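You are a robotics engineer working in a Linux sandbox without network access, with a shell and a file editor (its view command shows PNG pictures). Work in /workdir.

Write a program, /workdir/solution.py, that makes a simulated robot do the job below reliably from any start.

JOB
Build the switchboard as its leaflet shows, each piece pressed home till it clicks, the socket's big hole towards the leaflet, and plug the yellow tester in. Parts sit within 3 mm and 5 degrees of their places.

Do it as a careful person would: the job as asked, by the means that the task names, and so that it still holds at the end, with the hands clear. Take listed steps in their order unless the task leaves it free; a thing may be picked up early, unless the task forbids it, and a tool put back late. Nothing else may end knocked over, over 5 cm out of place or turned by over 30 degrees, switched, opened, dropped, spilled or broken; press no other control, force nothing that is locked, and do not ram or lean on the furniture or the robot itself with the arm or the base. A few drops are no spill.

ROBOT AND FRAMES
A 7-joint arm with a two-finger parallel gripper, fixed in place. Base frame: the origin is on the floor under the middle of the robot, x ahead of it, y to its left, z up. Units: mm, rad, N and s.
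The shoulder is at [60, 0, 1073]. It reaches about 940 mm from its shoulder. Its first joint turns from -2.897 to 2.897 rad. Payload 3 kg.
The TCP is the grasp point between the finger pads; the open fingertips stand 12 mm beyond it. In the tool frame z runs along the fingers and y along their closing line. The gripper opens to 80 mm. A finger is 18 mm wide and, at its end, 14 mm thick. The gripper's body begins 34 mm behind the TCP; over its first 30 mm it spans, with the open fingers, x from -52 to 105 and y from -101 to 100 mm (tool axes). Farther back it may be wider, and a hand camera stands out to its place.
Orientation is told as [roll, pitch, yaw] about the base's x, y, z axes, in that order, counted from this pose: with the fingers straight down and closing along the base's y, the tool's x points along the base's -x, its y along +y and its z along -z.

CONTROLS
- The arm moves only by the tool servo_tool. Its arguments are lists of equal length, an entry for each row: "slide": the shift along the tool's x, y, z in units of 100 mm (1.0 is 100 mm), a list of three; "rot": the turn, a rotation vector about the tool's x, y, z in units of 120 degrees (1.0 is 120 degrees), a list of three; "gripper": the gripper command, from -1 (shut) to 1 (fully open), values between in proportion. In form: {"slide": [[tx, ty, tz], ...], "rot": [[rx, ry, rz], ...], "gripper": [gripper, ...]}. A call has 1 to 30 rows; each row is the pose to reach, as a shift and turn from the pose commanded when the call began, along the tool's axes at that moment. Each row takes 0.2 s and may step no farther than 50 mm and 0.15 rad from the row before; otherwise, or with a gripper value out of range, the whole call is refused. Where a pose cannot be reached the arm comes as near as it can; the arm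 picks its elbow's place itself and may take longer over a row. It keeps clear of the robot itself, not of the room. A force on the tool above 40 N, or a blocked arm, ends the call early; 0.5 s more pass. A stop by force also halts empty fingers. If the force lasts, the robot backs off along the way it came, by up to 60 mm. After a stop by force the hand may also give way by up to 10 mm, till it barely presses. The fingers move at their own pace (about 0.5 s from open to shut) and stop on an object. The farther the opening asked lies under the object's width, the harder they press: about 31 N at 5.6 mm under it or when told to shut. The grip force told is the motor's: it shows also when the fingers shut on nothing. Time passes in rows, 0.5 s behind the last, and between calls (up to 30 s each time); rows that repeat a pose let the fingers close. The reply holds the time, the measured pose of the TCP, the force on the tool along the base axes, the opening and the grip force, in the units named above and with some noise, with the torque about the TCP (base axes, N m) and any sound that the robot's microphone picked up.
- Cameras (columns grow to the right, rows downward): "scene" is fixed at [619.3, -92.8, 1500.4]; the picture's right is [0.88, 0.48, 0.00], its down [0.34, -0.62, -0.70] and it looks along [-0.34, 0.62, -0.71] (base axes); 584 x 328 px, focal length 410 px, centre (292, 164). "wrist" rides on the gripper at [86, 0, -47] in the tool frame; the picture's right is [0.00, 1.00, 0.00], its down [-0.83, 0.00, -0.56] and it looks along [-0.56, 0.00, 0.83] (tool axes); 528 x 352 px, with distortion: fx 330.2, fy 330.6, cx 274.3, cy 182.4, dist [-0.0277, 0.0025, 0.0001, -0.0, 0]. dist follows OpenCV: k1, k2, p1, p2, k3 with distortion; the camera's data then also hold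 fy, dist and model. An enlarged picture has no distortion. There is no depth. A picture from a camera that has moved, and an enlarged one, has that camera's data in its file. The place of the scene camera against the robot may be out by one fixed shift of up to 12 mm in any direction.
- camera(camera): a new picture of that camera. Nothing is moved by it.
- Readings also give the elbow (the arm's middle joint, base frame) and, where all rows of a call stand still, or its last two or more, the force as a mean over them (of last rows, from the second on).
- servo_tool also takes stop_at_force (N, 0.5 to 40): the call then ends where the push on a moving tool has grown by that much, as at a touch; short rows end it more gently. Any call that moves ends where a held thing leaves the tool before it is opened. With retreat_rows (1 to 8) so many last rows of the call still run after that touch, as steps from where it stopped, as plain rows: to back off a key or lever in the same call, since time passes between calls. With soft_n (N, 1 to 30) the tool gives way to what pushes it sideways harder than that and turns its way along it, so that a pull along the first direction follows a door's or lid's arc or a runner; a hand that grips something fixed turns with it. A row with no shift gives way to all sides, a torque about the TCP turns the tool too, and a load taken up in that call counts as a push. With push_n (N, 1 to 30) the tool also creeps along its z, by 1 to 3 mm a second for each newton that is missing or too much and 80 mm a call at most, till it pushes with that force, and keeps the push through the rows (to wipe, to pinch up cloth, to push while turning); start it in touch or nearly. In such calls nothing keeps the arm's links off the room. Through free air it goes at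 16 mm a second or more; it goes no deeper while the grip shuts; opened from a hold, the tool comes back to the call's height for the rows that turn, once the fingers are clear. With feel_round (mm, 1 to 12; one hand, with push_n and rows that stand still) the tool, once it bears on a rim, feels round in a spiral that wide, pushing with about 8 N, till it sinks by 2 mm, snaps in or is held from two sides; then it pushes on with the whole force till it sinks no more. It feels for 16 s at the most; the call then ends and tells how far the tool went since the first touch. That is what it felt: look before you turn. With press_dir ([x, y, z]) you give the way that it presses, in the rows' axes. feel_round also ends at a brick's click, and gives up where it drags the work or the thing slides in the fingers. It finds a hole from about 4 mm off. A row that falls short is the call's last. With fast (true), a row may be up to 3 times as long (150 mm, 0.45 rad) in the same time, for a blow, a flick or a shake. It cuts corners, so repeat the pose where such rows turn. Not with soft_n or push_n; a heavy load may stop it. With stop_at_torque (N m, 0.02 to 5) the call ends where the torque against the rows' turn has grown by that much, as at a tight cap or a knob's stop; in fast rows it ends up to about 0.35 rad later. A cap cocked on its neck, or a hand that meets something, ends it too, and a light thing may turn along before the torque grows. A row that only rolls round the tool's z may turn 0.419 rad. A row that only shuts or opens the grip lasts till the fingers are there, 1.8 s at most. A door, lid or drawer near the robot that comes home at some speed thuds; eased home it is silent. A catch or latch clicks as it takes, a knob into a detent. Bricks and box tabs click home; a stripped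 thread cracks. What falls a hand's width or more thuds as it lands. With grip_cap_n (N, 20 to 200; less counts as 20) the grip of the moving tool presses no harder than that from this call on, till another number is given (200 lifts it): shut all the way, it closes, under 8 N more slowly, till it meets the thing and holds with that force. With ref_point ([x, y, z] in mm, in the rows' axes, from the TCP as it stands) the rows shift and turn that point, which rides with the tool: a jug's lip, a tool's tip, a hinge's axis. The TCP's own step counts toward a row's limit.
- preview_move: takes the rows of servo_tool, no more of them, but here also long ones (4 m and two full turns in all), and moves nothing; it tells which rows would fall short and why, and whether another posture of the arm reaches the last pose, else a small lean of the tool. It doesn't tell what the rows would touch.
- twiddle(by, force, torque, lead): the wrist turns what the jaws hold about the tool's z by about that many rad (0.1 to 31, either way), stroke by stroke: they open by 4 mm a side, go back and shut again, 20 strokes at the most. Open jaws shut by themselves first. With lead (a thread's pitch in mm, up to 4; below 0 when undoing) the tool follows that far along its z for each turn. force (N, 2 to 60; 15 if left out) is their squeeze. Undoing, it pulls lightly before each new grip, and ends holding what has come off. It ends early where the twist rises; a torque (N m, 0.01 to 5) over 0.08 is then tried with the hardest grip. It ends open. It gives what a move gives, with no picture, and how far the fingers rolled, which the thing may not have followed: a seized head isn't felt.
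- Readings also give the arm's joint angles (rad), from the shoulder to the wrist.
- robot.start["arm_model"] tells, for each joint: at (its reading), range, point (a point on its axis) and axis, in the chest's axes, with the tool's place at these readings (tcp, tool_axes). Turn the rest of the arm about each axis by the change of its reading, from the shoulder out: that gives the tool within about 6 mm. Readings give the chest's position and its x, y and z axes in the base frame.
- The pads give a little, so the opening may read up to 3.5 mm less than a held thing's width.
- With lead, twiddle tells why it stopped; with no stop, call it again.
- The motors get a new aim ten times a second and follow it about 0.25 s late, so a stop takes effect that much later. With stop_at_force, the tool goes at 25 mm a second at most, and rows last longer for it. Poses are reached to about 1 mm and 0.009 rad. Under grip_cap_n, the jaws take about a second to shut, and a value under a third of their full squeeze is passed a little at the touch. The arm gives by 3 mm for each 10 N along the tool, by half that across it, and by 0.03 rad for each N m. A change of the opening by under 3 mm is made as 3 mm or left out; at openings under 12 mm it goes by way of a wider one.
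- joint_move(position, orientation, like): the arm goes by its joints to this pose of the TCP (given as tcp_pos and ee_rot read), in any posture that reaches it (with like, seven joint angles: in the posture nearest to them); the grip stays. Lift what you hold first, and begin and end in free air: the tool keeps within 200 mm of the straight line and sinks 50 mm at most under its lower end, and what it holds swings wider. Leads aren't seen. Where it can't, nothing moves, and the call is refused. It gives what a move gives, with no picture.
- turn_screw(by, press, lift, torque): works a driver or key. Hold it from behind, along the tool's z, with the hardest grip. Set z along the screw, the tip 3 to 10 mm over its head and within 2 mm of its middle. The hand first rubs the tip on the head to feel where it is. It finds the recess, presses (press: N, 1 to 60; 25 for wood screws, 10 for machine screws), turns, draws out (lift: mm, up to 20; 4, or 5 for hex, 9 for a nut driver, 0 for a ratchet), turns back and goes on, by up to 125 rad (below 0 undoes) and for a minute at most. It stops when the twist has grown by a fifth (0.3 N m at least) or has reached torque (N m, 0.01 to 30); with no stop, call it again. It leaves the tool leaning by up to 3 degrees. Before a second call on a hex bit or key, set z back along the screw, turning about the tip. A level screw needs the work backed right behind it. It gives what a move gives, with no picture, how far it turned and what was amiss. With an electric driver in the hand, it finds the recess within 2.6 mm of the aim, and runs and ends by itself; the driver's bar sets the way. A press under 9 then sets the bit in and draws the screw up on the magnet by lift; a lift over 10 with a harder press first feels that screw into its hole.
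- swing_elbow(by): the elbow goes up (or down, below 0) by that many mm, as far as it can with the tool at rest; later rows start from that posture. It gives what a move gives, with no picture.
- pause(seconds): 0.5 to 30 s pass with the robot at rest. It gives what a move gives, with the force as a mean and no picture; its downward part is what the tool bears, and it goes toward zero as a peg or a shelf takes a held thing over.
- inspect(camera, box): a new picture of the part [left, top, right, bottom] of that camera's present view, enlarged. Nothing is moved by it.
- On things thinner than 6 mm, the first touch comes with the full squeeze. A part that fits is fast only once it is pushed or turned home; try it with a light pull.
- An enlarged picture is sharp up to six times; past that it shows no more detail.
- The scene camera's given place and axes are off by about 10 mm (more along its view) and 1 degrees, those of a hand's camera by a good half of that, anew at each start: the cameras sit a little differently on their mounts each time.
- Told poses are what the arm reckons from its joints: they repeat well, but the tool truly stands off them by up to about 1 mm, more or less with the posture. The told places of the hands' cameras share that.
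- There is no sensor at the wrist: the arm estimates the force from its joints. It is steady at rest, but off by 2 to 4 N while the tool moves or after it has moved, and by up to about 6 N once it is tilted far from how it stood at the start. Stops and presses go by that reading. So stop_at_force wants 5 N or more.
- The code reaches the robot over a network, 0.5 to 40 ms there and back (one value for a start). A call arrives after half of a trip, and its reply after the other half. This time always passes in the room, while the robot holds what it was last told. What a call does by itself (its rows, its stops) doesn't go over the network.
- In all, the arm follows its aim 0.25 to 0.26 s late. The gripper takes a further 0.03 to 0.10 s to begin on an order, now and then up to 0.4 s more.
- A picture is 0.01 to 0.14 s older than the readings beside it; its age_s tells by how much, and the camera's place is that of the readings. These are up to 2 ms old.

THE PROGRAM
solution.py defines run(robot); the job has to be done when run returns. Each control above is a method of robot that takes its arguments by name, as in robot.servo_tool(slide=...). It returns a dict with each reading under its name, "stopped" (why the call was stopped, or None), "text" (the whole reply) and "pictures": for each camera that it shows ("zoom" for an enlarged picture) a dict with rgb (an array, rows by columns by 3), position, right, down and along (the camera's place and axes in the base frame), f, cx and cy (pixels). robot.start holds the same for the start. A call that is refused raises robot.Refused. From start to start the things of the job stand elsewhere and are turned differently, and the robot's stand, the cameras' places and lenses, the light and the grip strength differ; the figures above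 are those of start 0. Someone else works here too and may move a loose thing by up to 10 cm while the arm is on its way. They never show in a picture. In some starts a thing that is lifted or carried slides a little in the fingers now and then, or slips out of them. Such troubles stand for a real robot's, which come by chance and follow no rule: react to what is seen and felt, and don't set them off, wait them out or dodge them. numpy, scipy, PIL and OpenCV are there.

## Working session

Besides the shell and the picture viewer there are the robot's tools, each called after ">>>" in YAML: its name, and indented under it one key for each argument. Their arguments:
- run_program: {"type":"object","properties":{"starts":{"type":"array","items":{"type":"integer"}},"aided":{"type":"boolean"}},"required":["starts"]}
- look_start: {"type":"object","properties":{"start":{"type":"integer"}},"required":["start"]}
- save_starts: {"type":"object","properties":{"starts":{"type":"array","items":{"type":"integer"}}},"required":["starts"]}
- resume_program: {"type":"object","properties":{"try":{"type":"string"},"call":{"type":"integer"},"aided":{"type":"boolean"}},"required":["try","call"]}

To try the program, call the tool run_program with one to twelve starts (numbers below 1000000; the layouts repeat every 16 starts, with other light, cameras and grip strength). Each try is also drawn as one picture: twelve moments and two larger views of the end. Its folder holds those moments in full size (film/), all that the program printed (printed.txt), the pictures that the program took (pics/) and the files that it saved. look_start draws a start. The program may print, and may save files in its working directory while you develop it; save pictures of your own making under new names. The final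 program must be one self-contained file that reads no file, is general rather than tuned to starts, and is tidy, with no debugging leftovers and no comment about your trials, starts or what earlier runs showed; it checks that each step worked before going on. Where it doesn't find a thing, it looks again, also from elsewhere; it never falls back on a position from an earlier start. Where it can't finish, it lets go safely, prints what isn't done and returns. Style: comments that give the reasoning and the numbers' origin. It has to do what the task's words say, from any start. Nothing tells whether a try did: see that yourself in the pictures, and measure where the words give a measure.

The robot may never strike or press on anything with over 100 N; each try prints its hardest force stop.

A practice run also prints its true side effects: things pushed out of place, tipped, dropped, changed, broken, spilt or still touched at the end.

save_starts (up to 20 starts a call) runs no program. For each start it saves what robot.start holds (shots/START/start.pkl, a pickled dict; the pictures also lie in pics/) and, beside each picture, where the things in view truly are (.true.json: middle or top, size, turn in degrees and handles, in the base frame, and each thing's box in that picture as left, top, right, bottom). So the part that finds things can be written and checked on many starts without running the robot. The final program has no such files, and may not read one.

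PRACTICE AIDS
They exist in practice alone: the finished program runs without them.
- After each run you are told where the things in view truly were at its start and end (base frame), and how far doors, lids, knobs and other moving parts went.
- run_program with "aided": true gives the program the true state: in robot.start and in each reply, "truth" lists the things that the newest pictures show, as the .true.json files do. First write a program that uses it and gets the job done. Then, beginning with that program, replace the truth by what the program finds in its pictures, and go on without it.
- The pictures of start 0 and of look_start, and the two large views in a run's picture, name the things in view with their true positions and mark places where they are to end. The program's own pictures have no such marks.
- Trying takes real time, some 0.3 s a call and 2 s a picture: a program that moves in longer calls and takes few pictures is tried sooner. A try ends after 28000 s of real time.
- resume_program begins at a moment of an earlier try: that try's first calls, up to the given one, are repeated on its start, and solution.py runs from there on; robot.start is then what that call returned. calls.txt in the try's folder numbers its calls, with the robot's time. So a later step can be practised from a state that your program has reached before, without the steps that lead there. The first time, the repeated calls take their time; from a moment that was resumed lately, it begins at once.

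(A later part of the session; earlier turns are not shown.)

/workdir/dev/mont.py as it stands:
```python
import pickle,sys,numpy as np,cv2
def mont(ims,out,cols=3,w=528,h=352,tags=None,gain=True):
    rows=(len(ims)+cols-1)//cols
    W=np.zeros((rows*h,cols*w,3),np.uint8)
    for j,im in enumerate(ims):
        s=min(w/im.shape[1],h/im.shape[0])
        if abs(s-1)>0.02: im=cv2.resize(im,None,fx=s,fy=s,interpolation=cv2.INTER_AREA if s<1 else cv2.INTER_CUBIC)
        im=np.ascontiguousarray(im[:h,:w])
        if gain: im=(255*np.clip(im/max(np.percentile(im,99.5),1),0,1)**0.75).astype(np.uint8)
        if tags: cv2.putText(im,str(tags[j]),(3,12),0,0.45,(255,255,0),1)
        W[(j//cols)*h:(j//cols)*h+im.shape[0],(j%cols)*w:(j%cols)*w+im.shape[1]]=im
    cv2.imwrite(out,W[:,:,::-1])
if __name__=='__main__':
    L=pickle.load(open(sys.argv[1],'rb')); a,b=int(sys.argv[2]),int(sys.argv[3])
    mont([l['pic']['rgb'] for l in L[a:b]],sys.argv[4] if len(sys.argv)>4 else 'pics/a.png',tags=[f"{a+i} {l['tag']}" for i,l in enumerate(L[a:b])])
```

```bash
cd /workdir; cat src/c_fit.py src/d0_box.py
```

```text
# ======================================================================
# Fitting shapes to the edges in pictures
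# ======================================================================
class Lens:
    """How a camera truly sits and focuses, relative to what is told of it."""

    def __init__(self):
        self.error = np.zeros(7)        # shift, turn (the camera's axes), relative focal length

    @property
    def offset(self):
        return pose(self.error[:3], rotmat(self.error[3:6]))


class View:
    """One picture without distortion; `screens` are the (shape, pose) pairs of the hand in it."""

    def __init__(self, picture, lens, screens=()):
        self.rgb = np.asarray(picture['rgb'])
        self.smooth = cv2.GaussianBlur(self.rgb.astype(np.float32), (0, 0), 0.9)
        axes = np.column_stack([picture[k] for k in ('right', 'down', 'along')])
        self.told = pose(picture['position'], Rotation.from_matrix(axes).as_matrix())
        self.told_f = float(picture['f'])
        self.centre = np.array([picture['cx'], picture['cy']], float) - 0.5
        self.size = np.array(self.rgb.shape[1::-1])
        self.lens, self.screens = lens, list(screens)

    @property
    def T(self):
        return self.told @ self.lens.offset

    @property
    def eye(self):
        return self.T[:3, 3]

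    @property
    def f(self):
        return self.told_f * (1 + self.lens.error[6])

    def project(self, points):
        c = apply(inv(self.T), points)
        return c[..., :2] / np.maximum(c[..., 2:], 1.0) * self.f + self.centre

    def scale(self, points):
        """Pixels per mm at the points."""
        return self.f / np.maximum(apply(inv(self.T), points)[..., 2], 1.0)

    def shows(self, points, border=0):
        uv = self.project(points)
        return ((uv >= border) & (uv <= self.size - 1 - border)).all(-1)

    def ray(self, uv):
        xy = (np.asarray(uv, float) - self.centre) / self.f
        return unit(np.concatenate([xy, np.ones_like(xy[..., :1])], -1) @ self.T[:3, :3].T)

    def on_level(self, uv, z):
        """The points at height z that show at the pixels uv."""
        ray = self.ray(uv)
        return self.eye + ray * ((z - self.eye[2]) / np.minimum(ray[..., 2:], -1e-6))


def hidden(points, eye, things):
    """Which points are behind one of the (shape, pose) pairs, seen from the eye."""
    mask = np.zeros(len(points), bool)
    rays = unit(points - eye)
    for shape, T in things:
        middle = apply(T, shape.middle) - eye
        near = ~mask & (np.linalg.norm(np.cross(rays, middle), axis=1) < shape.radius)
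        if near.any():
            back = inv(T)
            mask[near] = shape.blocks(apply(back, points[near]), apply(back, eye))
    return mask


def seen_edges(view, shape, T, others=()):
    """Indices of the shape's edge points that the view shows."""
    eye = apply(inv(T), view.eye)
    towards = unit(eye - shape.points)
    face1, face2 = (shape.n1 * towards).sum(1), (shape.n2 * towards).sum(1)
    keep = np.where(shape.sharp, np.maximum(face1, face2) > 0.02, face1 * face2 < 0)
    keep &= np.abs((shape.tangents * towards).sum(1)) < 0.95
    index = np.flatnonzero(keep & view.shows(apply(T, shape.points), 4))
    index = index[~shape.blocks(shape.points[index], eye)]
    return index[~hidden(apply(T, shape.points[index]), view.eye, list(others) + view.screens)]


def edge_candidates(view, points, halves, reach):
    """Search across each edge piece (middle, half vector) for steps of colour.

    Gives the pixels, the normals, and the offsets (mm) and strengths of the three best steps.
    """
    uv = view.project(points)
    along = view.project(points + halves) - uv
    normal = unit(along[:, ::-1] * [1, -1])
    scale = view.scale(points)
    span = np.maximum(reach * scale, 2.0)
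    n = int(np.clip(span.max() * 1.4, 4, 40))
    steps = np.linspace(-1, 1, 2 * n + 1)[None] * (span[:, None] + 1)
    taps = np.linspace(-0.8, 0.8, 5)
    grid = (uv[:, None, None] + steps[:, :, None, None] * normal[:, None, None]
            + taps[None, None, :, None] * along[:, None, None]).astype(np.float32)
    grid = grid.reshape(len(uv), -1, 2)
    profile = cv2.remap(view.smooth, grid[..., 0], grid[..., 1], cv2.INTER_LINEAR,
                        borderMode=cv2.BORDER_REPLICATE).reshape(len(uv), -1, 5, 3).mean(2)
    pitch = (steps[:, 1] - steps[:, 0])[:, None, None]
    slope = np.gradient(profile, axis=1) / pitch / (profile.mean((1, 2), keepdims=True) + 15)
    grey = slope.mean(2, keepdims=True)
    # A change of hue counts more than one of brightness, which shadows make too.
    strength = np.sqrt(grey[..., 0] ** 2 + 6 * ((slope - grey) ** 2).mean(2))
    left, mid, right = strength[:, :-2], strength[:, 1:-1], strength[:, 2:]
    peaks = np.where((mid > left) & (mid >= right), mid, 0)
    exact = steps[:, 1:-1] + pitch[:, 0] * np.clip(
        0.5 * (right - left) / np.maximum(2 * mid - left - right, 1e-9), -0.5, 0.5)
    best = np.argsort(-peaks, axis=1)[:, :3]
    offsets = np.take_along_axis(exact, best, 1) / scale[:, None]
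    return uv, normal, offsets, np.take_along_axis(peaks, best, 1)


class Fit:
    """A shape's pose that is being fitted; `spread` says how far it may stray from the guess
    (mm along and rad about the base's axes, about the shape's middle)."""

    def __init__(self, shape, T, spread=(20, 20, 20, 0.5, 0.5, 0.5)):
        self.shape, self.T, self.guess = shape, T.copy(), T.copy()
        self.spread = np.array(spread, float)
        self.support = 0.0      # share of the shown edges that lie on a step in the picture
        self.shown = 0.0        # mm of edge that the pictures show

    def strayed(self):
        return np.r_[apply(self.T, self.shape.middle) - apply(self.guess, self.shape.middle),
                     rotvec(self.T[:3, :3] @ self.guess[:3, :3].T)]

    def nudge(self, step):
        middle = apply(self.T, self.shape.middle)
        self.T = pose(middle + step[:3], rotmat(step[3:])) @ pose(-middle) @ self.T


class Matches:
    """One shape's edge points in one view, with the steps found across them."""
    CLEAR_STEP = 0.02           # relative change per pixel; the grain gives about a quarter of it

    def __init__(self, view, fit, index, reach):
        self.view, self.fit, self.index = view, fit, index
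        shape = fit.shape
        points = apply(fit.T, shape.points[index])
        halves = (shape.tangents[index] * shape.lengths[index, None] / 2) @ fit.T[:3, :3].T
        self.uv, self.normal, self.offsets, strength = edge_candidates(view, points, halves, reach)
        self.scale = view.scale(points)
        self.lengths = shape.lengths[index]
        self.clear = strength ** 2 / (strength ** 2 + self.CLEAR_STEP ** 2)
        self.trust = self.clear * np.sqrt(strength / (strength[:, :1] + 1e-9))

    def residuals(self, width):
        """Distance (mm) to the likeliest step, and its weight."""
        now = self.view.project(apply(self.fit.T, self.fit.shape.points[self.index]))
        gaps = self.offsets - (((now - self.uv) * self.normal).sum(1) / self.scale)[:, None]
        width = np.maximum(width, 0.5 / self.scale)[:, None]
        weights = self.trust / (1 + (gaps / width) ** 2) ** 2
        best = weights.argmax(1)[:, None]
        return np.take_along_axis(gaps, best, 1)[:, 0], np.take_along_axis(weights, best, 1)[:, 0]

    def slopes(self):
        """How the residuals change with the shape's pose and with the lens's error."""
        T = self.view.T
        points = apply(self.fit.T, self.fit.shape.points[self.index])
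        c = apply(inv(T), points)
        g = np.column_stack([self.normal, -(self.normal * c[:, :2]).sum(1) / c[:, 2]])
        world = g @ T[:3, :3].T
        arm = points - apply(self.fit.T, self.fit.shape.middle)
        return (np.hstack([world, np.cross(arm, world)]),
                np.column_stack([-g, -np.cross(c, g), (self.normal * c[:, :2]).sum(1)]))


def fit_edges(fits, views, reaches=(3.0, 1.5, 0.8), others=(), lens=None):
    """Move the shapes (and with `lens` the camera's mount) till their edges meet the pictures'.

    Robust Gauss-Newton; the search across the edges narrows with each entry of `reaches` (mm).
    """
    # The mount is stated to be off by some 6 mm and half a degree.
    lens_spread = np.array([6, 6, 8, 0.012, 0.012, 0.012, 0.01])
    n = 6 * len(fits)
    matches = []
    for reach in reaches:
        matches = []
        for view, (k, fit) in itertools.product(views, enumerate(fits)):
            rest = [(f.shape, f.T) for f in fits if f is not fit] + list(others)
            index = seen_edges(view, fit.shape, fit.T, rest)
            if len(index) >= 4:
                matches.append((k, Matches(view, fit, index, reach)))
        for width in reach * np.array([1.0, 0.7, 0.5, 0.35, 0.3]):
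            stiffness = 1 / np.concatenate([f.spread for f in fits] + [lens_spread]) ** 2
            strayed = np.concatenate([f.strayed() for f in fits] + [lens.error if lens else np.zeros(7)])
            H, b = np.diag(stiffness), -stiffness * strayed
            for k, m in matches:
                gaps, weights = m.residuals(width)
                J = np.zeros((len(gaps), n + 7))
                J[:, 6 * k:6 * k + 6], of_lens = m.slopes()
                if m.view.lens is lens:
                    J[:, n:] = of_lens
                weights = weights * m.lengths / 3 / np.maximum(2 * width, 1 / m.scale) ** 2
                H += J.T @ (J * weights[:, None])
                b += J.T @ (weights * gaps)
            step = np.linalg.solve(H, b)
            for k, fit in enumerate(fits):
                fit.nudge(step[6 * k:6 * k + 6])
            if lens:
                lens.error += step[n:]
    for k, fit in enumerate(fits):
        own = [m for j, m in matches if j == k]
        fit.shown = sum(m.lengths.sum() for m in own)
        fit.support = sum(m.residuals(0.6)[1] @ m.lengths for m in own) / max(fit.shown, 1)
    return matches
# ======================================================================
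# Finding the box, with no colour calibration yet
# ======================================================================
def level_map(view, image, T, xs, ys):
    """The image (one of the view's size) laid onto the plane z = 0 of T, and where it has data."""
    points = apply(T, np.stack([*np.meshgrid(xs, ys), np.zeros((len(ys), len(xs)))], -1))
    uv = view.project(points).astype(np.float32)
    return (cv2.remap(image, uv[..., 0], uv[..., 1], cv2.INTER_LINEAR, borderMode=cv2.BORDER_REPLICATE),
            view.shows(points))


def whiteness(rgb):
    """High on the bright, neutral box; low on the warm, darker table, whatever the colour cast."""
    log = np.log(rgb + 8)
    return (log[..., 2] - log[..., 0] + 0.4 * log[..., 1]).astype(np.float32)


def box_guesses(view, table_z, centre, half, count):
    """Places where a white patch of the box's size has table on all four sides."""
    cell, found = 5.0, []
    xs = np.arange(-half, half, cell)
    white = whiteness(view.smooth)
    for yaw in deg(np.arange(0, 180, 6)):
        T = pose((*centre[:2], table_z + BOX_HEIGHT / 2)) @ turn('z', yaw)
        flat, valid = level_map(view, white, T, xs, xs)
        inner, side, end = (cv2.blur(flat, size) for size in ((44, 14), (44, 4), (4, 14)))
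        around = np.sort([np.roll(side, 17, 0), np.roll(side, -17, 0),
                          np.roll(end, 32, 1), np.roll(end, -32, 1)], axis=0)
        patchy = np.sqrt(np.maximum(cv2.blur(flat ** 2, (44, 14)) - inner ** 2, 0))
        score = inner - around[2:].mean(0) - 0.5 * patchy
        score[cv2.blur(valid.astype(np.float32), (48, 16)) < 0.7] = -1
        peaks = (score == cv2.dilate(score, np.ones((15, 15)))) & (score > 0)
        for i, j in zip(*np.nonzero(peaks)):
            found.append((score[i, j], T @ shift(xs[j], xs[i], BOX_HEIGHT / 2)))
    guesses = []
    for _, T in sorted(found, key=lambda f: -f[0]):
        if len(guesses) < count and all(apart(T, other)[0] > 60 for other in guesses):
            guesses.append(T)
    return guesses


def box_contrast(view, T):
    """How much whiter the box's rim and floor are than its wooden base, all round."""
    white, contrasts = whiteness(view.smooth), []
    line = np.linspace(-1, 1, 9)[:, None]
    for along, rim, base in (((110, 0, 0), (0, 30, 0), (0, 50, -39)), ((0, 35, 0), (108, 0, 0), (129, 0, -39))):
        for sign in (1, -1):
            mirror = np.array([sign, sign, 1])
            spots = [line * along + mirror * rim, line * along + mirror * base * [1, 1, 1]]
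            if BOX.blocks(spots[1] + UP, apply(inv(T), view.eye)).mean() > 0.5:
                spots[1] = line * along + mirror * (np.array(rim) * [1.18, 1.7, 0])
            shown = view.shows(apply(T, spots[0])) & view.shows(apply(T, spots[1]))
            if shown.sum() > 2:
                u, v = (view.project(apply(T, np.array(spots)[:, shown])) + 0.5).astype(int).transpose(2, 0, 1)
                contrasts.append(np.median(white[v[0], u[0]] - white[v[1], u[1]]))
    return float(np.sort(contrasts)[1]) if len(contrasts) >= 3 else 0.0


def find_box(view, table_z, centre, half, count=5):
    """The best fit of the box within `half` mm of the centre, or None."""
    best, best_score = None, 0.0
    for T in box_guesses(view, table_z, centre, half, count):
        if T[:2, 1] @ T[:2, 3] < 0:         # the leaflet stands on the side away from the robot
            T = T @ turn('z', np.pi)
        for x, y in ((0, 0), (-12, 0), (12, 0), (0, -9), (0, 9)):
            fit = Fit(BOX, T @ shift(x, y), (30, 30, 8, 0.01, 0.01, 0.2))
            fit_edges([fit], [view], (12, 6, 3, 2), others=())
            score = fit.support * min(box_contrast(view, fit.T) / 0.4, 1)
            if score > best_score:
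                best, best_score = fit, score
    return best, best_score
```

```bash
cd /workdir; cat src/e_arm.py src/g_hand.py dev/survey1.py dev/lib.py
```

```text
# ======================================================================
# The arm's kinematics and bulk
# ======================================================================
DOWN = np.diag([-1.0, 1.0, -1.0, 1.0])      # the tool's axes at roll = pitch = yaw = 0
TIP = 12.0                                  # the fingertips beyond the TCP
PAD = 3.0                                   # the pads' middle beyond the TCP


def tool_pose(reading):
    return pose(reading['tcp_pos'], Rotation.from_euler('xyz', reading['ee_rot']).as_matrix()) @ DOWN


def turns(axis, angles):
    """Rotation matrices for an array of angles."""
    i, j = {'y': (2, 0), 'z': (0, 1)}[axis]
    R = np.zeros(np.shape(angles) + (3, 3)) + np.eye(3)
    R[..., i, i] = R[..., j, j] = np.cos(angles)
    R[..., j, i] = np.sin(angles)
    R[..., i, j] = -R[..., j, i]
    return R


class Arm:
    """Joints turn about z, y, z, y, z, y, z of the upright arm; lengths come from arm_model."""
    AXES = 'zyzyzyz'
    # Balls (x, y, z, radius) round the elbow, the forearm with its bulge, and the wrist.
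    BALLS = {3: [(0, 0, 0, 90), (-82, 0, 90, 70)],
             4: [(0, 0, -230, 65), (0, 60, -160, 45), (0, 85, -90, 45), (0, 70, 0, 65)],
             5: [(0, 0, 0, 62), (-88, 0, 15, 55), (-88, 0, -40, 58)]}

    def __init__(self, start):
        model = start['arm_model']
        points, axes = np.array(model['point'] + [model['tcp']], float), np.array(model['axis'], float)
        for i in range(6, -1, -1):          # turn every joint back to zero, from the hand inwards
            R = rotmat(-unit(axes[i]) * model['at'][i])
            points[i + 1:] = (points[i + 1:] - points[i]) @ R.T + points[i]
        self.shoulder = points[0] + start['chest position']
        self.links = np.diff(points, axis=0) * [1, 0, 1]
        self.upper = points[3] - points[1]
        self.fore = points[5] - points[3]
        self.hand = points[7] - points[5]
        self.limits = np.array(model['range'], float)

    def frames(self, q):
        """The seven links' frames and the tool's."""
        T, frames = pose(self.shoulder), []
        for axis, angle, link in zip(self.AXES, q, self.links):
            frames.append(T @ turn(axis, angle))
            T = frames[-1] @ pose(link)
        return frames + [T]

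    def balls(self, q):
        frames = self.frames(q)
        return np.array([[*apply(frames[k], b[:3]), b[3]] for k, balls in self.BALLS.items() for b in balls])

    def postures(self, T):
        """Joint angles that reach the tool pose, in closed form for a sweep of the last joint."""
        q7 = np.tile(np.arange(*self.limits[6], 0.025), 2)
        branch = np.repeat([1, -1], len(q7) // 2)
        R6 = T[:3, :3] @ turns('z', -q7)
        reach = T[:3, 3] - R6 @ self.hand - self.shoulder
        a, b = np.linalg.norm(self.upper), np.linalg.norm(self.fore)
        stretched = np.arctan2(self.upper[0], self.upper[2]) - np.arctan2(self.fore[0], self.fore[2])
        with np.errstate(invalid='ignore'):
            q4 = stretched + np.arccos(((reach ** 2).sum(1) - a * a - b * b) / (2 * a * b))
            v4 = turns('y', -q4) @ self.upper + self.fore
            v6 = np.einsum('nji,nj->ni', R6, reach)
            q6 = wrap(branch * np.arccos(v4[:, 2] / np.hypot(v6[:, 0], v6[:, 2])) - np.arctan2(v6[:, 0], v6[:, 2]))
            u = np.einsum('nij,nj->ni', turns('y', q6), v6)
            q5 = wrap(np.arctan2(0, v4[:, 0]) - np.arctan2(u[:, 1], u[:, 0]))
            R3 = R6 @ turns('y', -q6) @ turns('z', -q5) @ turns('y', -q4)
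            q1, q3 = np.arctan2(R3[:, 1, 2], R3[:, 0, 2]), np.arctan2(R3[:, 2, 1], -R3[:, 2, 0])
            q2 = np.arccos(np.clip(R3[:, 2, 2], -1, 1))
            q = np.vstack([np.column_stack([q1, q2, q3, q4, q5, q6, q7]),
                           np.column_stack([wrap(q1 + np.pi), -q2, wrap(q3 + np.pi), q4, q5, q6, q7])])
            # Keep 0.12 rad from the stops, and the elbow bent enough for a sound force reading.
            ok = ((q > self.limits[:, 0] + 0.12) & (q < self.limits[:, 1] - 0.12)).all(1)
            return q[ok & (q[:, 3] > stretched + 0.25) & (np.abs(q[:, 2]) < 1.4)]

    def strain(self, q):
        """How awkward postures are: elbow aside, forearm rolled, near a stop or stretched."""
        room = np.minimum(q - self.limits[:, 0], self.limits[:, 1] - q)
        return (q[..., 2] ** 2 + 0.15 * q[..., 4] ** 2 + 8 * (np.maximum(0.45 - room, 0) ** 2).sum(-1)
                + 4 * np.maximum(1.1 - q[..., 3], 0) ** 2)


def skin(solids, spacing):
    """Points all over the solids' surfaces, about `spacing` mm apart."""
    points = []
    for solid in solids:
        for a, b, c in solid.corners[ConvexHull(solid.corners).simplices]:
            n = int(max(np.linalg.norm(b - a), np.linalg.norm(c - a), np.linalg.norm(c - b)) / spacing * 1.5) + 1
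            i, j = np.triu_indices(n + 1)
            points.append(a + np.outer(i / n, b - a) + np.outer((n - j) / n, c - a))
    points = np.vstack(points)
    thinned = points[np.unique(np.floor(points / spacing), axis=0, return_index=True)[1]]
    return np.vstack([thinned] + [s.corners for s in solids])


# The hand in tool axes: stated sizes, completed from pictures and from touching a table with it.
# The finger is the one on +y, with its pad at y = 0.
FINGER = Shape([Solid(rect(9, 7.25, TIP, y=7.25) + rect(10.5, 13.25, -24, y=13.25) + rect(10.5, 13.25, -36, y=13.25))])
HAND = Shape([Solid(rect(19, 98, -34) + rect(26, 102, -64) + rect(32, 104, -100) + rect(32, 104, -150)),
              brick(-53, -25, -45, 45, -90, -44),                                     # block on its back
              Solid([(x, y, z) for x, z in ((99, -42), (74, -54), (90, -78), (107, -62)) for y in (-14, 14)]),
              Solid([(x, y, z) for x, z in ((85, -60), (90, -75), (25, -82), (25, -100)) for y in (-7, 7)]),
              lathe([(47, -100), (47, -165)], None)], step=50)
FINGER_SKIN, HAND_SKIN = skin(FINGER.solids, 3.5), skin(HAND.solids, 7.0)
CAMERA = pose((86, 0, -47), np.column_stack([(0, 1, 0), (-0.8271, 0, -0.562), (-0.562, 0, 0.8271)]))


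def finger_poses(opening):
    return [turn('z', a) @ shift(y=opening / 2) for a in (0, np.pi)]


def finger_points(opening):
    return np.vstack([apply(T, FINGER_SKIN) for T in finger_poses(opening)])


def hand_points(opening):
    return np.vstack([finger_points(opening), HAND_SKIN])


class Terrain:
    """Heights of all that stands on the table, on a raster in the table's frame.

    A pose that is clear of it can always be left, and reached, straight up.
    """
    CELL = 1.5
    XS, YS = np.arange(-520, 720, CELL), np.arange(-640, 420, CELL)
    MARGINS = (1.5, 3.0, 4.5, 7.5, 12.0, 18.0)
    BARE = -1000.0

    def __init__(self, table, heights=None, things=()):
        self.table, self.back = table, inv(table)
        self.heights = (np.full((len(self.YS), len(self.XS)), self.BARE, np.float32)
                        if heights is None else heights.copy())
        for shape, T in things:
            for solid in shape.solids:
                self._draw(solid, self.back @ T)
        self.grown, grown, last = [], self.heights, 0.0
        for margin in self.MARGINS:
            size = 2 * int(round((margin - last) / self.CELL)) + 1
            grown, last = cv2.dilate(grown, cv2.getStructuringElement(cv2.MORPH_ELLIPSE, (size, size))), margin
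            self.grown.append(grown)

    def _draw(self, solid, T):
        i, j = self.cells(apply(T, solid.corners))
        rows, cols = slice(i.min(), i.max() + 1), slice(j.min(), j.max() + 1)
        normals = solid.planes[:, :3] @ T[:3, :3].T
        offsets = solid.planes[:, 3] - normals @ T[:3, 3] - 0.4
        nz = np.where(np.abs(normals[:, 2]) < 1e-6, 1e-6, normals[:, 2])
        z = -(self.XS[cols, None] * normals[:, 0] + self.YS[rows, None, None] * normals[:, 1] + offsets) / nz
        top, bottom = z[..., nz > 0].min(-1), z[..., nz < 0].max(-1)
        self.heights[rows, cols] = np.maximum(self.heights[rows, cols], np.where(top > bottom, top, self.BARE))

    @classmethod
    def cells(cls, local):
        return tuple(np.clip((local[..., k] - axis[0]) / cls.CELL + 0.5, 0, len(axis) - 1).astype(int)
                     for k, axis in ((1, cls.YS), (0, cls.XS)))

    def height_at(self, points):
        """The top of what stands under the points, in the base frame."""
        return self.table[2, 3] + np.maximum(self.heights[self.cells(apply(self.back, points))], 0)

    def room(self, points, T=np.eye(4)):
        """The largest margin (mm) that the points keep from all things; the bare table is none of them."""
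        local = apply(self.back @ T, points)
        cells, z, kept = self.cells(local), local[:, 2], 0.0
        for margin, grown in zip(self.MARGINS, self.grown):
            if (grown[cells] + 0.7 * margin > z).any():
                break
            kept = margin
        return kept

    def clears_balls(self, balls, margin=10.0):
        rim = np.vstack([ring(1, 0, n=12), ring(0.7, -0.7, n=8), [(0, 0, -1)]])
        points = (balls[:, None, :3] + (balls[:, None, 3:] + margin) * rim).reshape(-1, 3)
        return bool((points[:, 2] > self.height_at(points)).all())

# ======================================================================
# Driving the robot
# ======================================================================
class Trouble(Exception):
    """A step did not go as planned; the scene has to be looked at anew."""


class Hand:
    """The robot's controls in base-frame terms."""

    def __init__(self, robot):
        self.robot, self.reading = robot, robot.start
        self.arm, self.lens = Arm(robot.start), Lens()
        self.asked = 80.0               # the opening last asked for
        self.clicks = 0

    @property
    def T(self):
        return tool_pose(self.reading)

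    @property
    def q(self):
        return np.array(self.reading['joint angles'], float)

    @property
    def opening(self):
        return float(self.reading['grip_width'])

    @property
    def force(self):
        return np.array(self.reading['contact_force'], float)

    def _note(self, reply):
        self.reading = reply
        self.clicks += reply['text'].count('click')
        return reply['stopped']

    def rows(self, poses, **options):
        """Run through poses given in the tool's present axes; tells why the call stopped, if it did."""
        return self._note(self.robot.servo_tool(
            slide=[(T[:3, 3] / 100).tolist() for T in poses],
            rot=[(rotvec(T) / deg(120)).tolist() for T in poses],
            gripper=[float(np.clip(self.asked / 40 - 1, -1, 1))] * len(poses), **options))

    def line(self, T, step=20.0, **options):
        """Go straight to a pose, in rows of `step` mm."""
        goal = inv(self.T) @ T
        distance, angle = apart(np.eye(4), goal)
        n = int(np.clip(np.ceil(max(distance / step, angle / 0.1)), 1, 30))
        return self.rows([between(np.eye(4), goal, (k + 1) / n) for k in range(n)], **options)

    def settle(self, T):
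        """Take out what the arm falls short of a pose by."""
        for _ in range(3):
            distance, angle = apart(self.T, T)
            if distance < 0.3 and angle < 0.003:
                break
            self.line(T)

    def jump(self, q):
        """Go by the joints to a posture."""
        T = self.arm.frames(q)[-1]
        angles = Rotation.from_matrix((T @ DOWN)[:3, :3]).as_euler('xyz')
        return self._note(self.robot.joint_move(position=T[:3, 3].tolist(), orientation=angles.tolist(),
                                                like=q.tolist()))

    def set_opening(self, opening):
        self.asked = float(np.clip(opening, 0, 80))
        return self.rows([np.eye(4)])

    def wait(self, seconds=0.5):
        return self._note(self.robot.pause(seconds=seconds))

    def picture(self, points=None, border=10.0):
        """A picture of the hand camera, enlarged to the points and `border` mm round them."""
        lens = self.robot.start['pictures']['wrist']
        size = np.array(lens['rgb'].shape[1::-1])
        low, high = np.zeros(2), size
        if points is not None:
            c = apply(inv(self.T @ CAMERA @ self.lens.offset), points)
            depth = np.maximum(c[:, 2:], 20.0)
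            uv = c[:, :2] / depth * lens['f'] + [lens['cx'], lens['cy']]
            half = (uv.max(0) - uv.min(0)) / 2 + border * lens['f'] / depth.min()
            half = size / 2 * np.clip((half / size * 2).max(), 1 / 6, 1)
            middle = np.clip((uv.max(0) + uv.min(0)) / 2, half, size - half)
            low, high = middle - half, middle + half
        reply = self.robot.inspect(camera='wrist', box=[int(round(v)) for v in (*low, *high)])
        fingers = [(FINGER, self.T @ T) for T in finger_poses(self.opening)]
        return View(reply['pictures']['zoom'], self.lens, fingers)

import pickle
LOG=[]
def run(robot):
    h=Hand(robot); A=h.arm
    def pic(tag,pts=None):
        v=h.picture(pts); LOG.append(dict(tag=tag,pic=dict(rgb=v.rgb,position=v.told[:3,3],right=v.told[:3,0],down=v.told[:3,1],along=v.told[:3,2],f=v.told_f,cx=v.centre[0]+.5,cy=v.centre[1]+.5),T=h.T,opening=h.opening,q=h.q)); return v
    def go(T):
        Q=A.postures(T)
        if not len(Q): print('no ik'); return False
        q=Q[(A.strain(Q)+0.05*((Q-h.q)**2).sum(1)).argmin()]
        s=h.jump(q); print('go',s,np.round(q,2),np.abs(h.q-q).max().round(3),np.round(apart(h.T,T),3),h.reading['time']); return True
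    az=heading(h.T[:3,3]-A.shoulder)
    best=(None,0)
    for d in (0,-55,55):
        T=pose(A.shoulder+[370*np.cos(az),370*np.sin(az),90])@turn('z',az+deg(d))@DOWN
        go(T); v=pic('search')
        f,sc=find_box(v,720,apply(T,(-300,0,0)),600,3)
        if f: print(d,f.T[:3,3].round(),np.degrees(heading(f.T[:3,0])).round(1),round(f.support,2),round(sc,2))
        if sc>best[1]: best=(f,sc)
    B=best[0].T
    if best[1]>0.3:
        yaw=heading(B[:3,1]); B=pose(B[:3,3])@turn('z',yaw-np.pi/2)
        def view(p,a,pitch,D):
            C=pose(apply(B,p))@turn('z',yaw+deg(a))@turn('y',deg(pitch))@DOWN@pose(R=CAMERA[:3,:3])@shift(z=-D)
            return go(C@inv(CAMERA))
        for a,p,D in ((0,12,300),(-80,15,270),(80,15,270),(0,-10,230)):
            if view((0,0,0),a,p,D): pic('box',apply(B,BOX.corners))
        for p,a,pitch,D in (((-100,-190,-50),0,28,380),((140,-190,-50),0,28,380),((170,30,-50),-20,14,400),((0,70,-50),0,10,380),((-150,20,-50),30,10,400)):
            if view(p,a,pitch,D): pic('survey')
    pickle.dump(LOG,open('log.pkl','wb'))
import glob,sys,pickle,json,os
sys.path.insert(0,'/workdir/dev')
for f in sorted(glob.glob('/workdir/src/*.py')): exec(compile(open(f).read(),f,'exec'))
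from mont import mont
np.set_printoptions(precision=3,suppress=True,linewidth=170)
def overlay(v,things,k=1,others=()):
    im=(255*np.clip(v.rgb/max(np.percentile(v.rgb,99.5),1),0,1)**0.75).astype(np.uint8)
    if k!=1: im=cv2.resize(im,None,fx=k,fy=k,interpolation=cv2.INTER_CUBIC)
    im=np.ascontiguousarray(im)
    for s,T in things:
        i=seen_edges(v,s,T,[t for t in things if t[1] is not T]+list(others))
        h=s.tangents[i]*s.lengths[i,None]*0.25
        for a,b in zip(v.project(apply(T,s.points[i]-h)),v.project(apply(T,s.points[i]+h))):
            cv2.line(im,tuple((((a+.5)*k-.5)*16).astype(int).tolist()),tuple((((b+.5)*k-.5)*16).astype(int).tolist()),(255,0,255),1,cv2.LINE_AA,4)
    return im
```

```bash
cd /workdir; cat dev/mont.py; cat > dev/showlog.py <<'E'
import sys; sys.path.insert(0,'/workdir/dev')
from lib import *
ims=[]
for r in sys.argv[2:]:
    L=pickle.load(open(r+'/log.pkl','rb'))
    ims+= [e['pic']['rgb'] for e in L]
n=3
while len(ims)%n: ims.append(np.zeros_like(ims[0]))
ims=[cv2.resize(i,(528,352)) for i in ims]
cv2.imwrite(sys.argv[1],np.vstack([np.hstack(ims[k:k+n]) for k in range(0,len(ims),n)])[...,::-1])
E
python dev/showlog.py /tmp/a.png runs/010_start0 runs/010_start3; python -c "
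import pickle
L=pickle.load(open('runs/010_start0/log.pkl','rb')); print(L[0]['pic']['rgb'].shape,L[0]['pic']['f'])"
```

```text
import pickle,sys,numpy as np,cv2
def mont(ims,out,cols=3,w=528,h=352,tags=None,gain=True):
    rows=(len(ims)+cols-1)//cols
    W=np.zeros((rows*h,cols*w,3),np.uint8)
    for j,im in enumerate(ims):
        s=min(w/im.shape[1],h/im.shape[0])
        if abs(s-1)>0.02: im=cv2.resize(im,None,fx=s,fy=s,interpolation=cv2.INTER_AREA if s<1 else cv2.INTER_CUBIC)
        im=np.ascontiguousarray(im[:h,:w])
        if gain: im=(255*np.clip(im/max(np.percentile(im,99.5),1),0,1)**0.75).astype(np.uint8)
        if tags: cv2.putText(im,str(tags[j]),(3,12),0,0.45,(255,255,0),1)
        W[(j//cols)*h:(j//cols)*h+im.shape[0],(j%cols)*w:(j%cols)*w+im.shape[1]]=im
    cv2.imwrite(out,W[:,:,::-1])
if __name__=='__main__':
    L=pickle.load(open(sys.argv[1],'rb')); a,b=int(sys.argv[2]),int(sys.argv[3])
    mont([l['pic']['rgb'] for l in L[a:b]],sys.argv[4] if len(sys.argv)>4 else 'pics/a.png',tags=[f"{a+i} {l['tag']}" for i,l in enumerate(L[a:b])])
(354, 528, 3) 321.9
```

View /tmp/a.png

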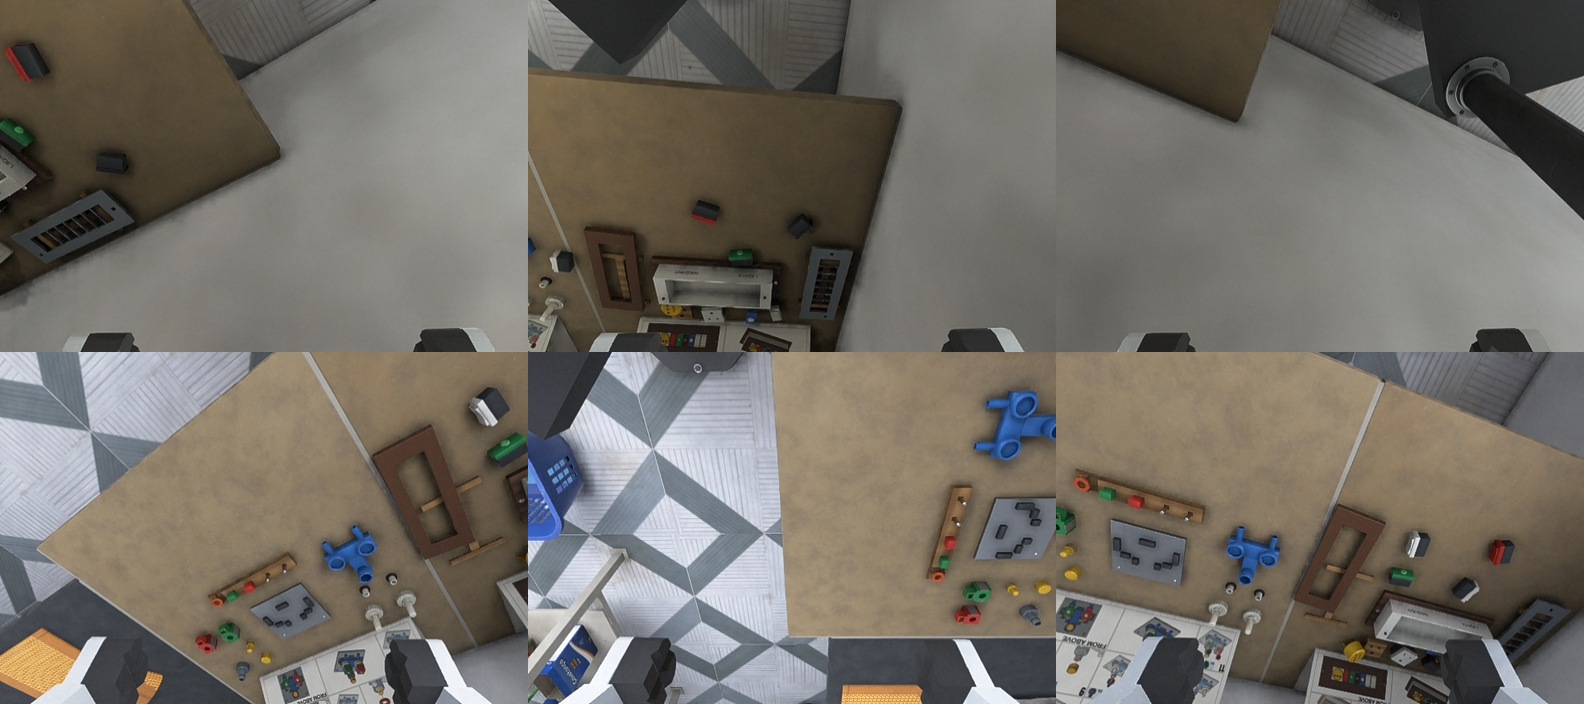

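```bash
cd /workdir; python - <<'E'
import sys; sys.path.insert(0,'/workdir/dev')
from lib import *
ims=[];tags=[];w=[]
for s in range(16,32):
    S=pickle.load(open(f'shots/{s}/start.pkl','rb'))
    ims.append(S['pictures']['scene']['rgb']); w.append(S['pictures']['wrist']['rgb']); tags.append(s)
    print(s,S['tcp_pos'],S['ee_rot'],np.round(S['joint angles'],2),S['chest position'])
mont(ims,'/tmp/a.png',cols=4,w=480,h=270,tags=tags,gain=False)
mont(w,'/tmp/b.png',cols=4,w=400,h=267,tags=tags,gain=False)
E
```

```text
16 [193.1, 357.1, 1074.3] [0.0, 0.0, 0.0] [ 1.19 -0.52  0.02  2.58  0.01  1.08  1.2 ] [-0.0, -0.0, 1072.9]
17 [183.0, 281.2, 1052.3] [-0.002, 0.002, 0.0] [ 1.15 -0.77  0.01  2.8   0.01  1.11  1.15] [-0.1, 0.0, 1072.9]
18 [476.7, -91.6, 1015.6] [0.0, -0.002, 0.0] [-0.01 -0.3  -0.2   2.54 -0.08  0.89 -0.16] [-0.0, 0.1, 1072.8]
19 [313.2, -434.7, 1022.7] [0.002, 0.002, 0.0] [-1.02 -0.08 -0.03  2.29 -0.    0.93 -1.04] [-0.0, 0.1, 1073.1]
20 [451.5, -179.1, 978.5] [0.002, -0.002, -0.002] [ 0.23 -0.27 -0.67  2.57 -0.23  0.8  -0.26] [-0.0, 0.2, 1073.0]
21 [182.3, 445.6, 1037.8] [0.0, 0.002, -0.002] [ 1.29 -0.22  0.01  2.4   0.    0.96  1.3 ] [0.1, 0.0, 1073.0]
22 [315.6, 259.3, 978.4] [0.0, 0.0, 0.0] [ 0.78 -0.43  0.01  2.77  0.01  0.8   0.79] [0.1, -0.0, 1073.1]
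23 [477.5, 86.1, 1033.4] [0.0, 0.0, 0.0] [ 0.2  -0.32  0.    2.52  0.    0.94  0.2 ] [0.2, -0.0, 1073.1]
24 [369.6, 420.4, 1059.0] [0.0, 0.0, 0.0] [ 0.93 -0.06  0.01  2.17  0.    1.03  0.94] [-0.0, -0.0, 1073.1]
25 [386.1, 294.0, 1064.6] [0.0, 0.0, 0.0] [ 0.73 -0.32  0.01  2.43  0.    1.03  0.73] [0.1, -0.1, 1072.9]
26 [455.6, -148.5, 1025.6] [0.002, 0.0, 0.0] [-0.02 -0.34 -0.34  2.54 -0.13  0.93 -0.25] [-0.2, -0.1, 1072.9]
27 [48.2, 407.7, 1021.1] [0.0, 0.002, -0.002] [ 1.15 -0.4   0.44  2.58  0.21  0.93  1.44] [-0.0, 0.0, 1072.9]
28 [269.6, 314.7, 992.3] [0.0, 0.0, 0.0] [ 0.97 -0.41  0.01  2.72  0.01  0.83  0.98] [0.0, 0.0, 1072.9]
29 [347.4, 338.6, 1062.2] [0.0, 0.0, 0.0] [ 0.88 -0.3  -0.02  2.42 -0.    1.02  0.87] [-0.0, 0.1, 1072.7]
30 [536.6, -3.5, 1038.7] [0.0, 0.0, -0.002] [-0.01 -0.17  0.    2.36  0.    0.96 -0.01] [0.1, -0.1, 1073.1]
31 [-15.3, 409.7, 1018.0] [-0.002, 0.002, 0.002] [ 1.06 -0.42  0.68  2.56  0.32  0.94  1.5 ] [-0.0, -0.1, 1072.8]
```

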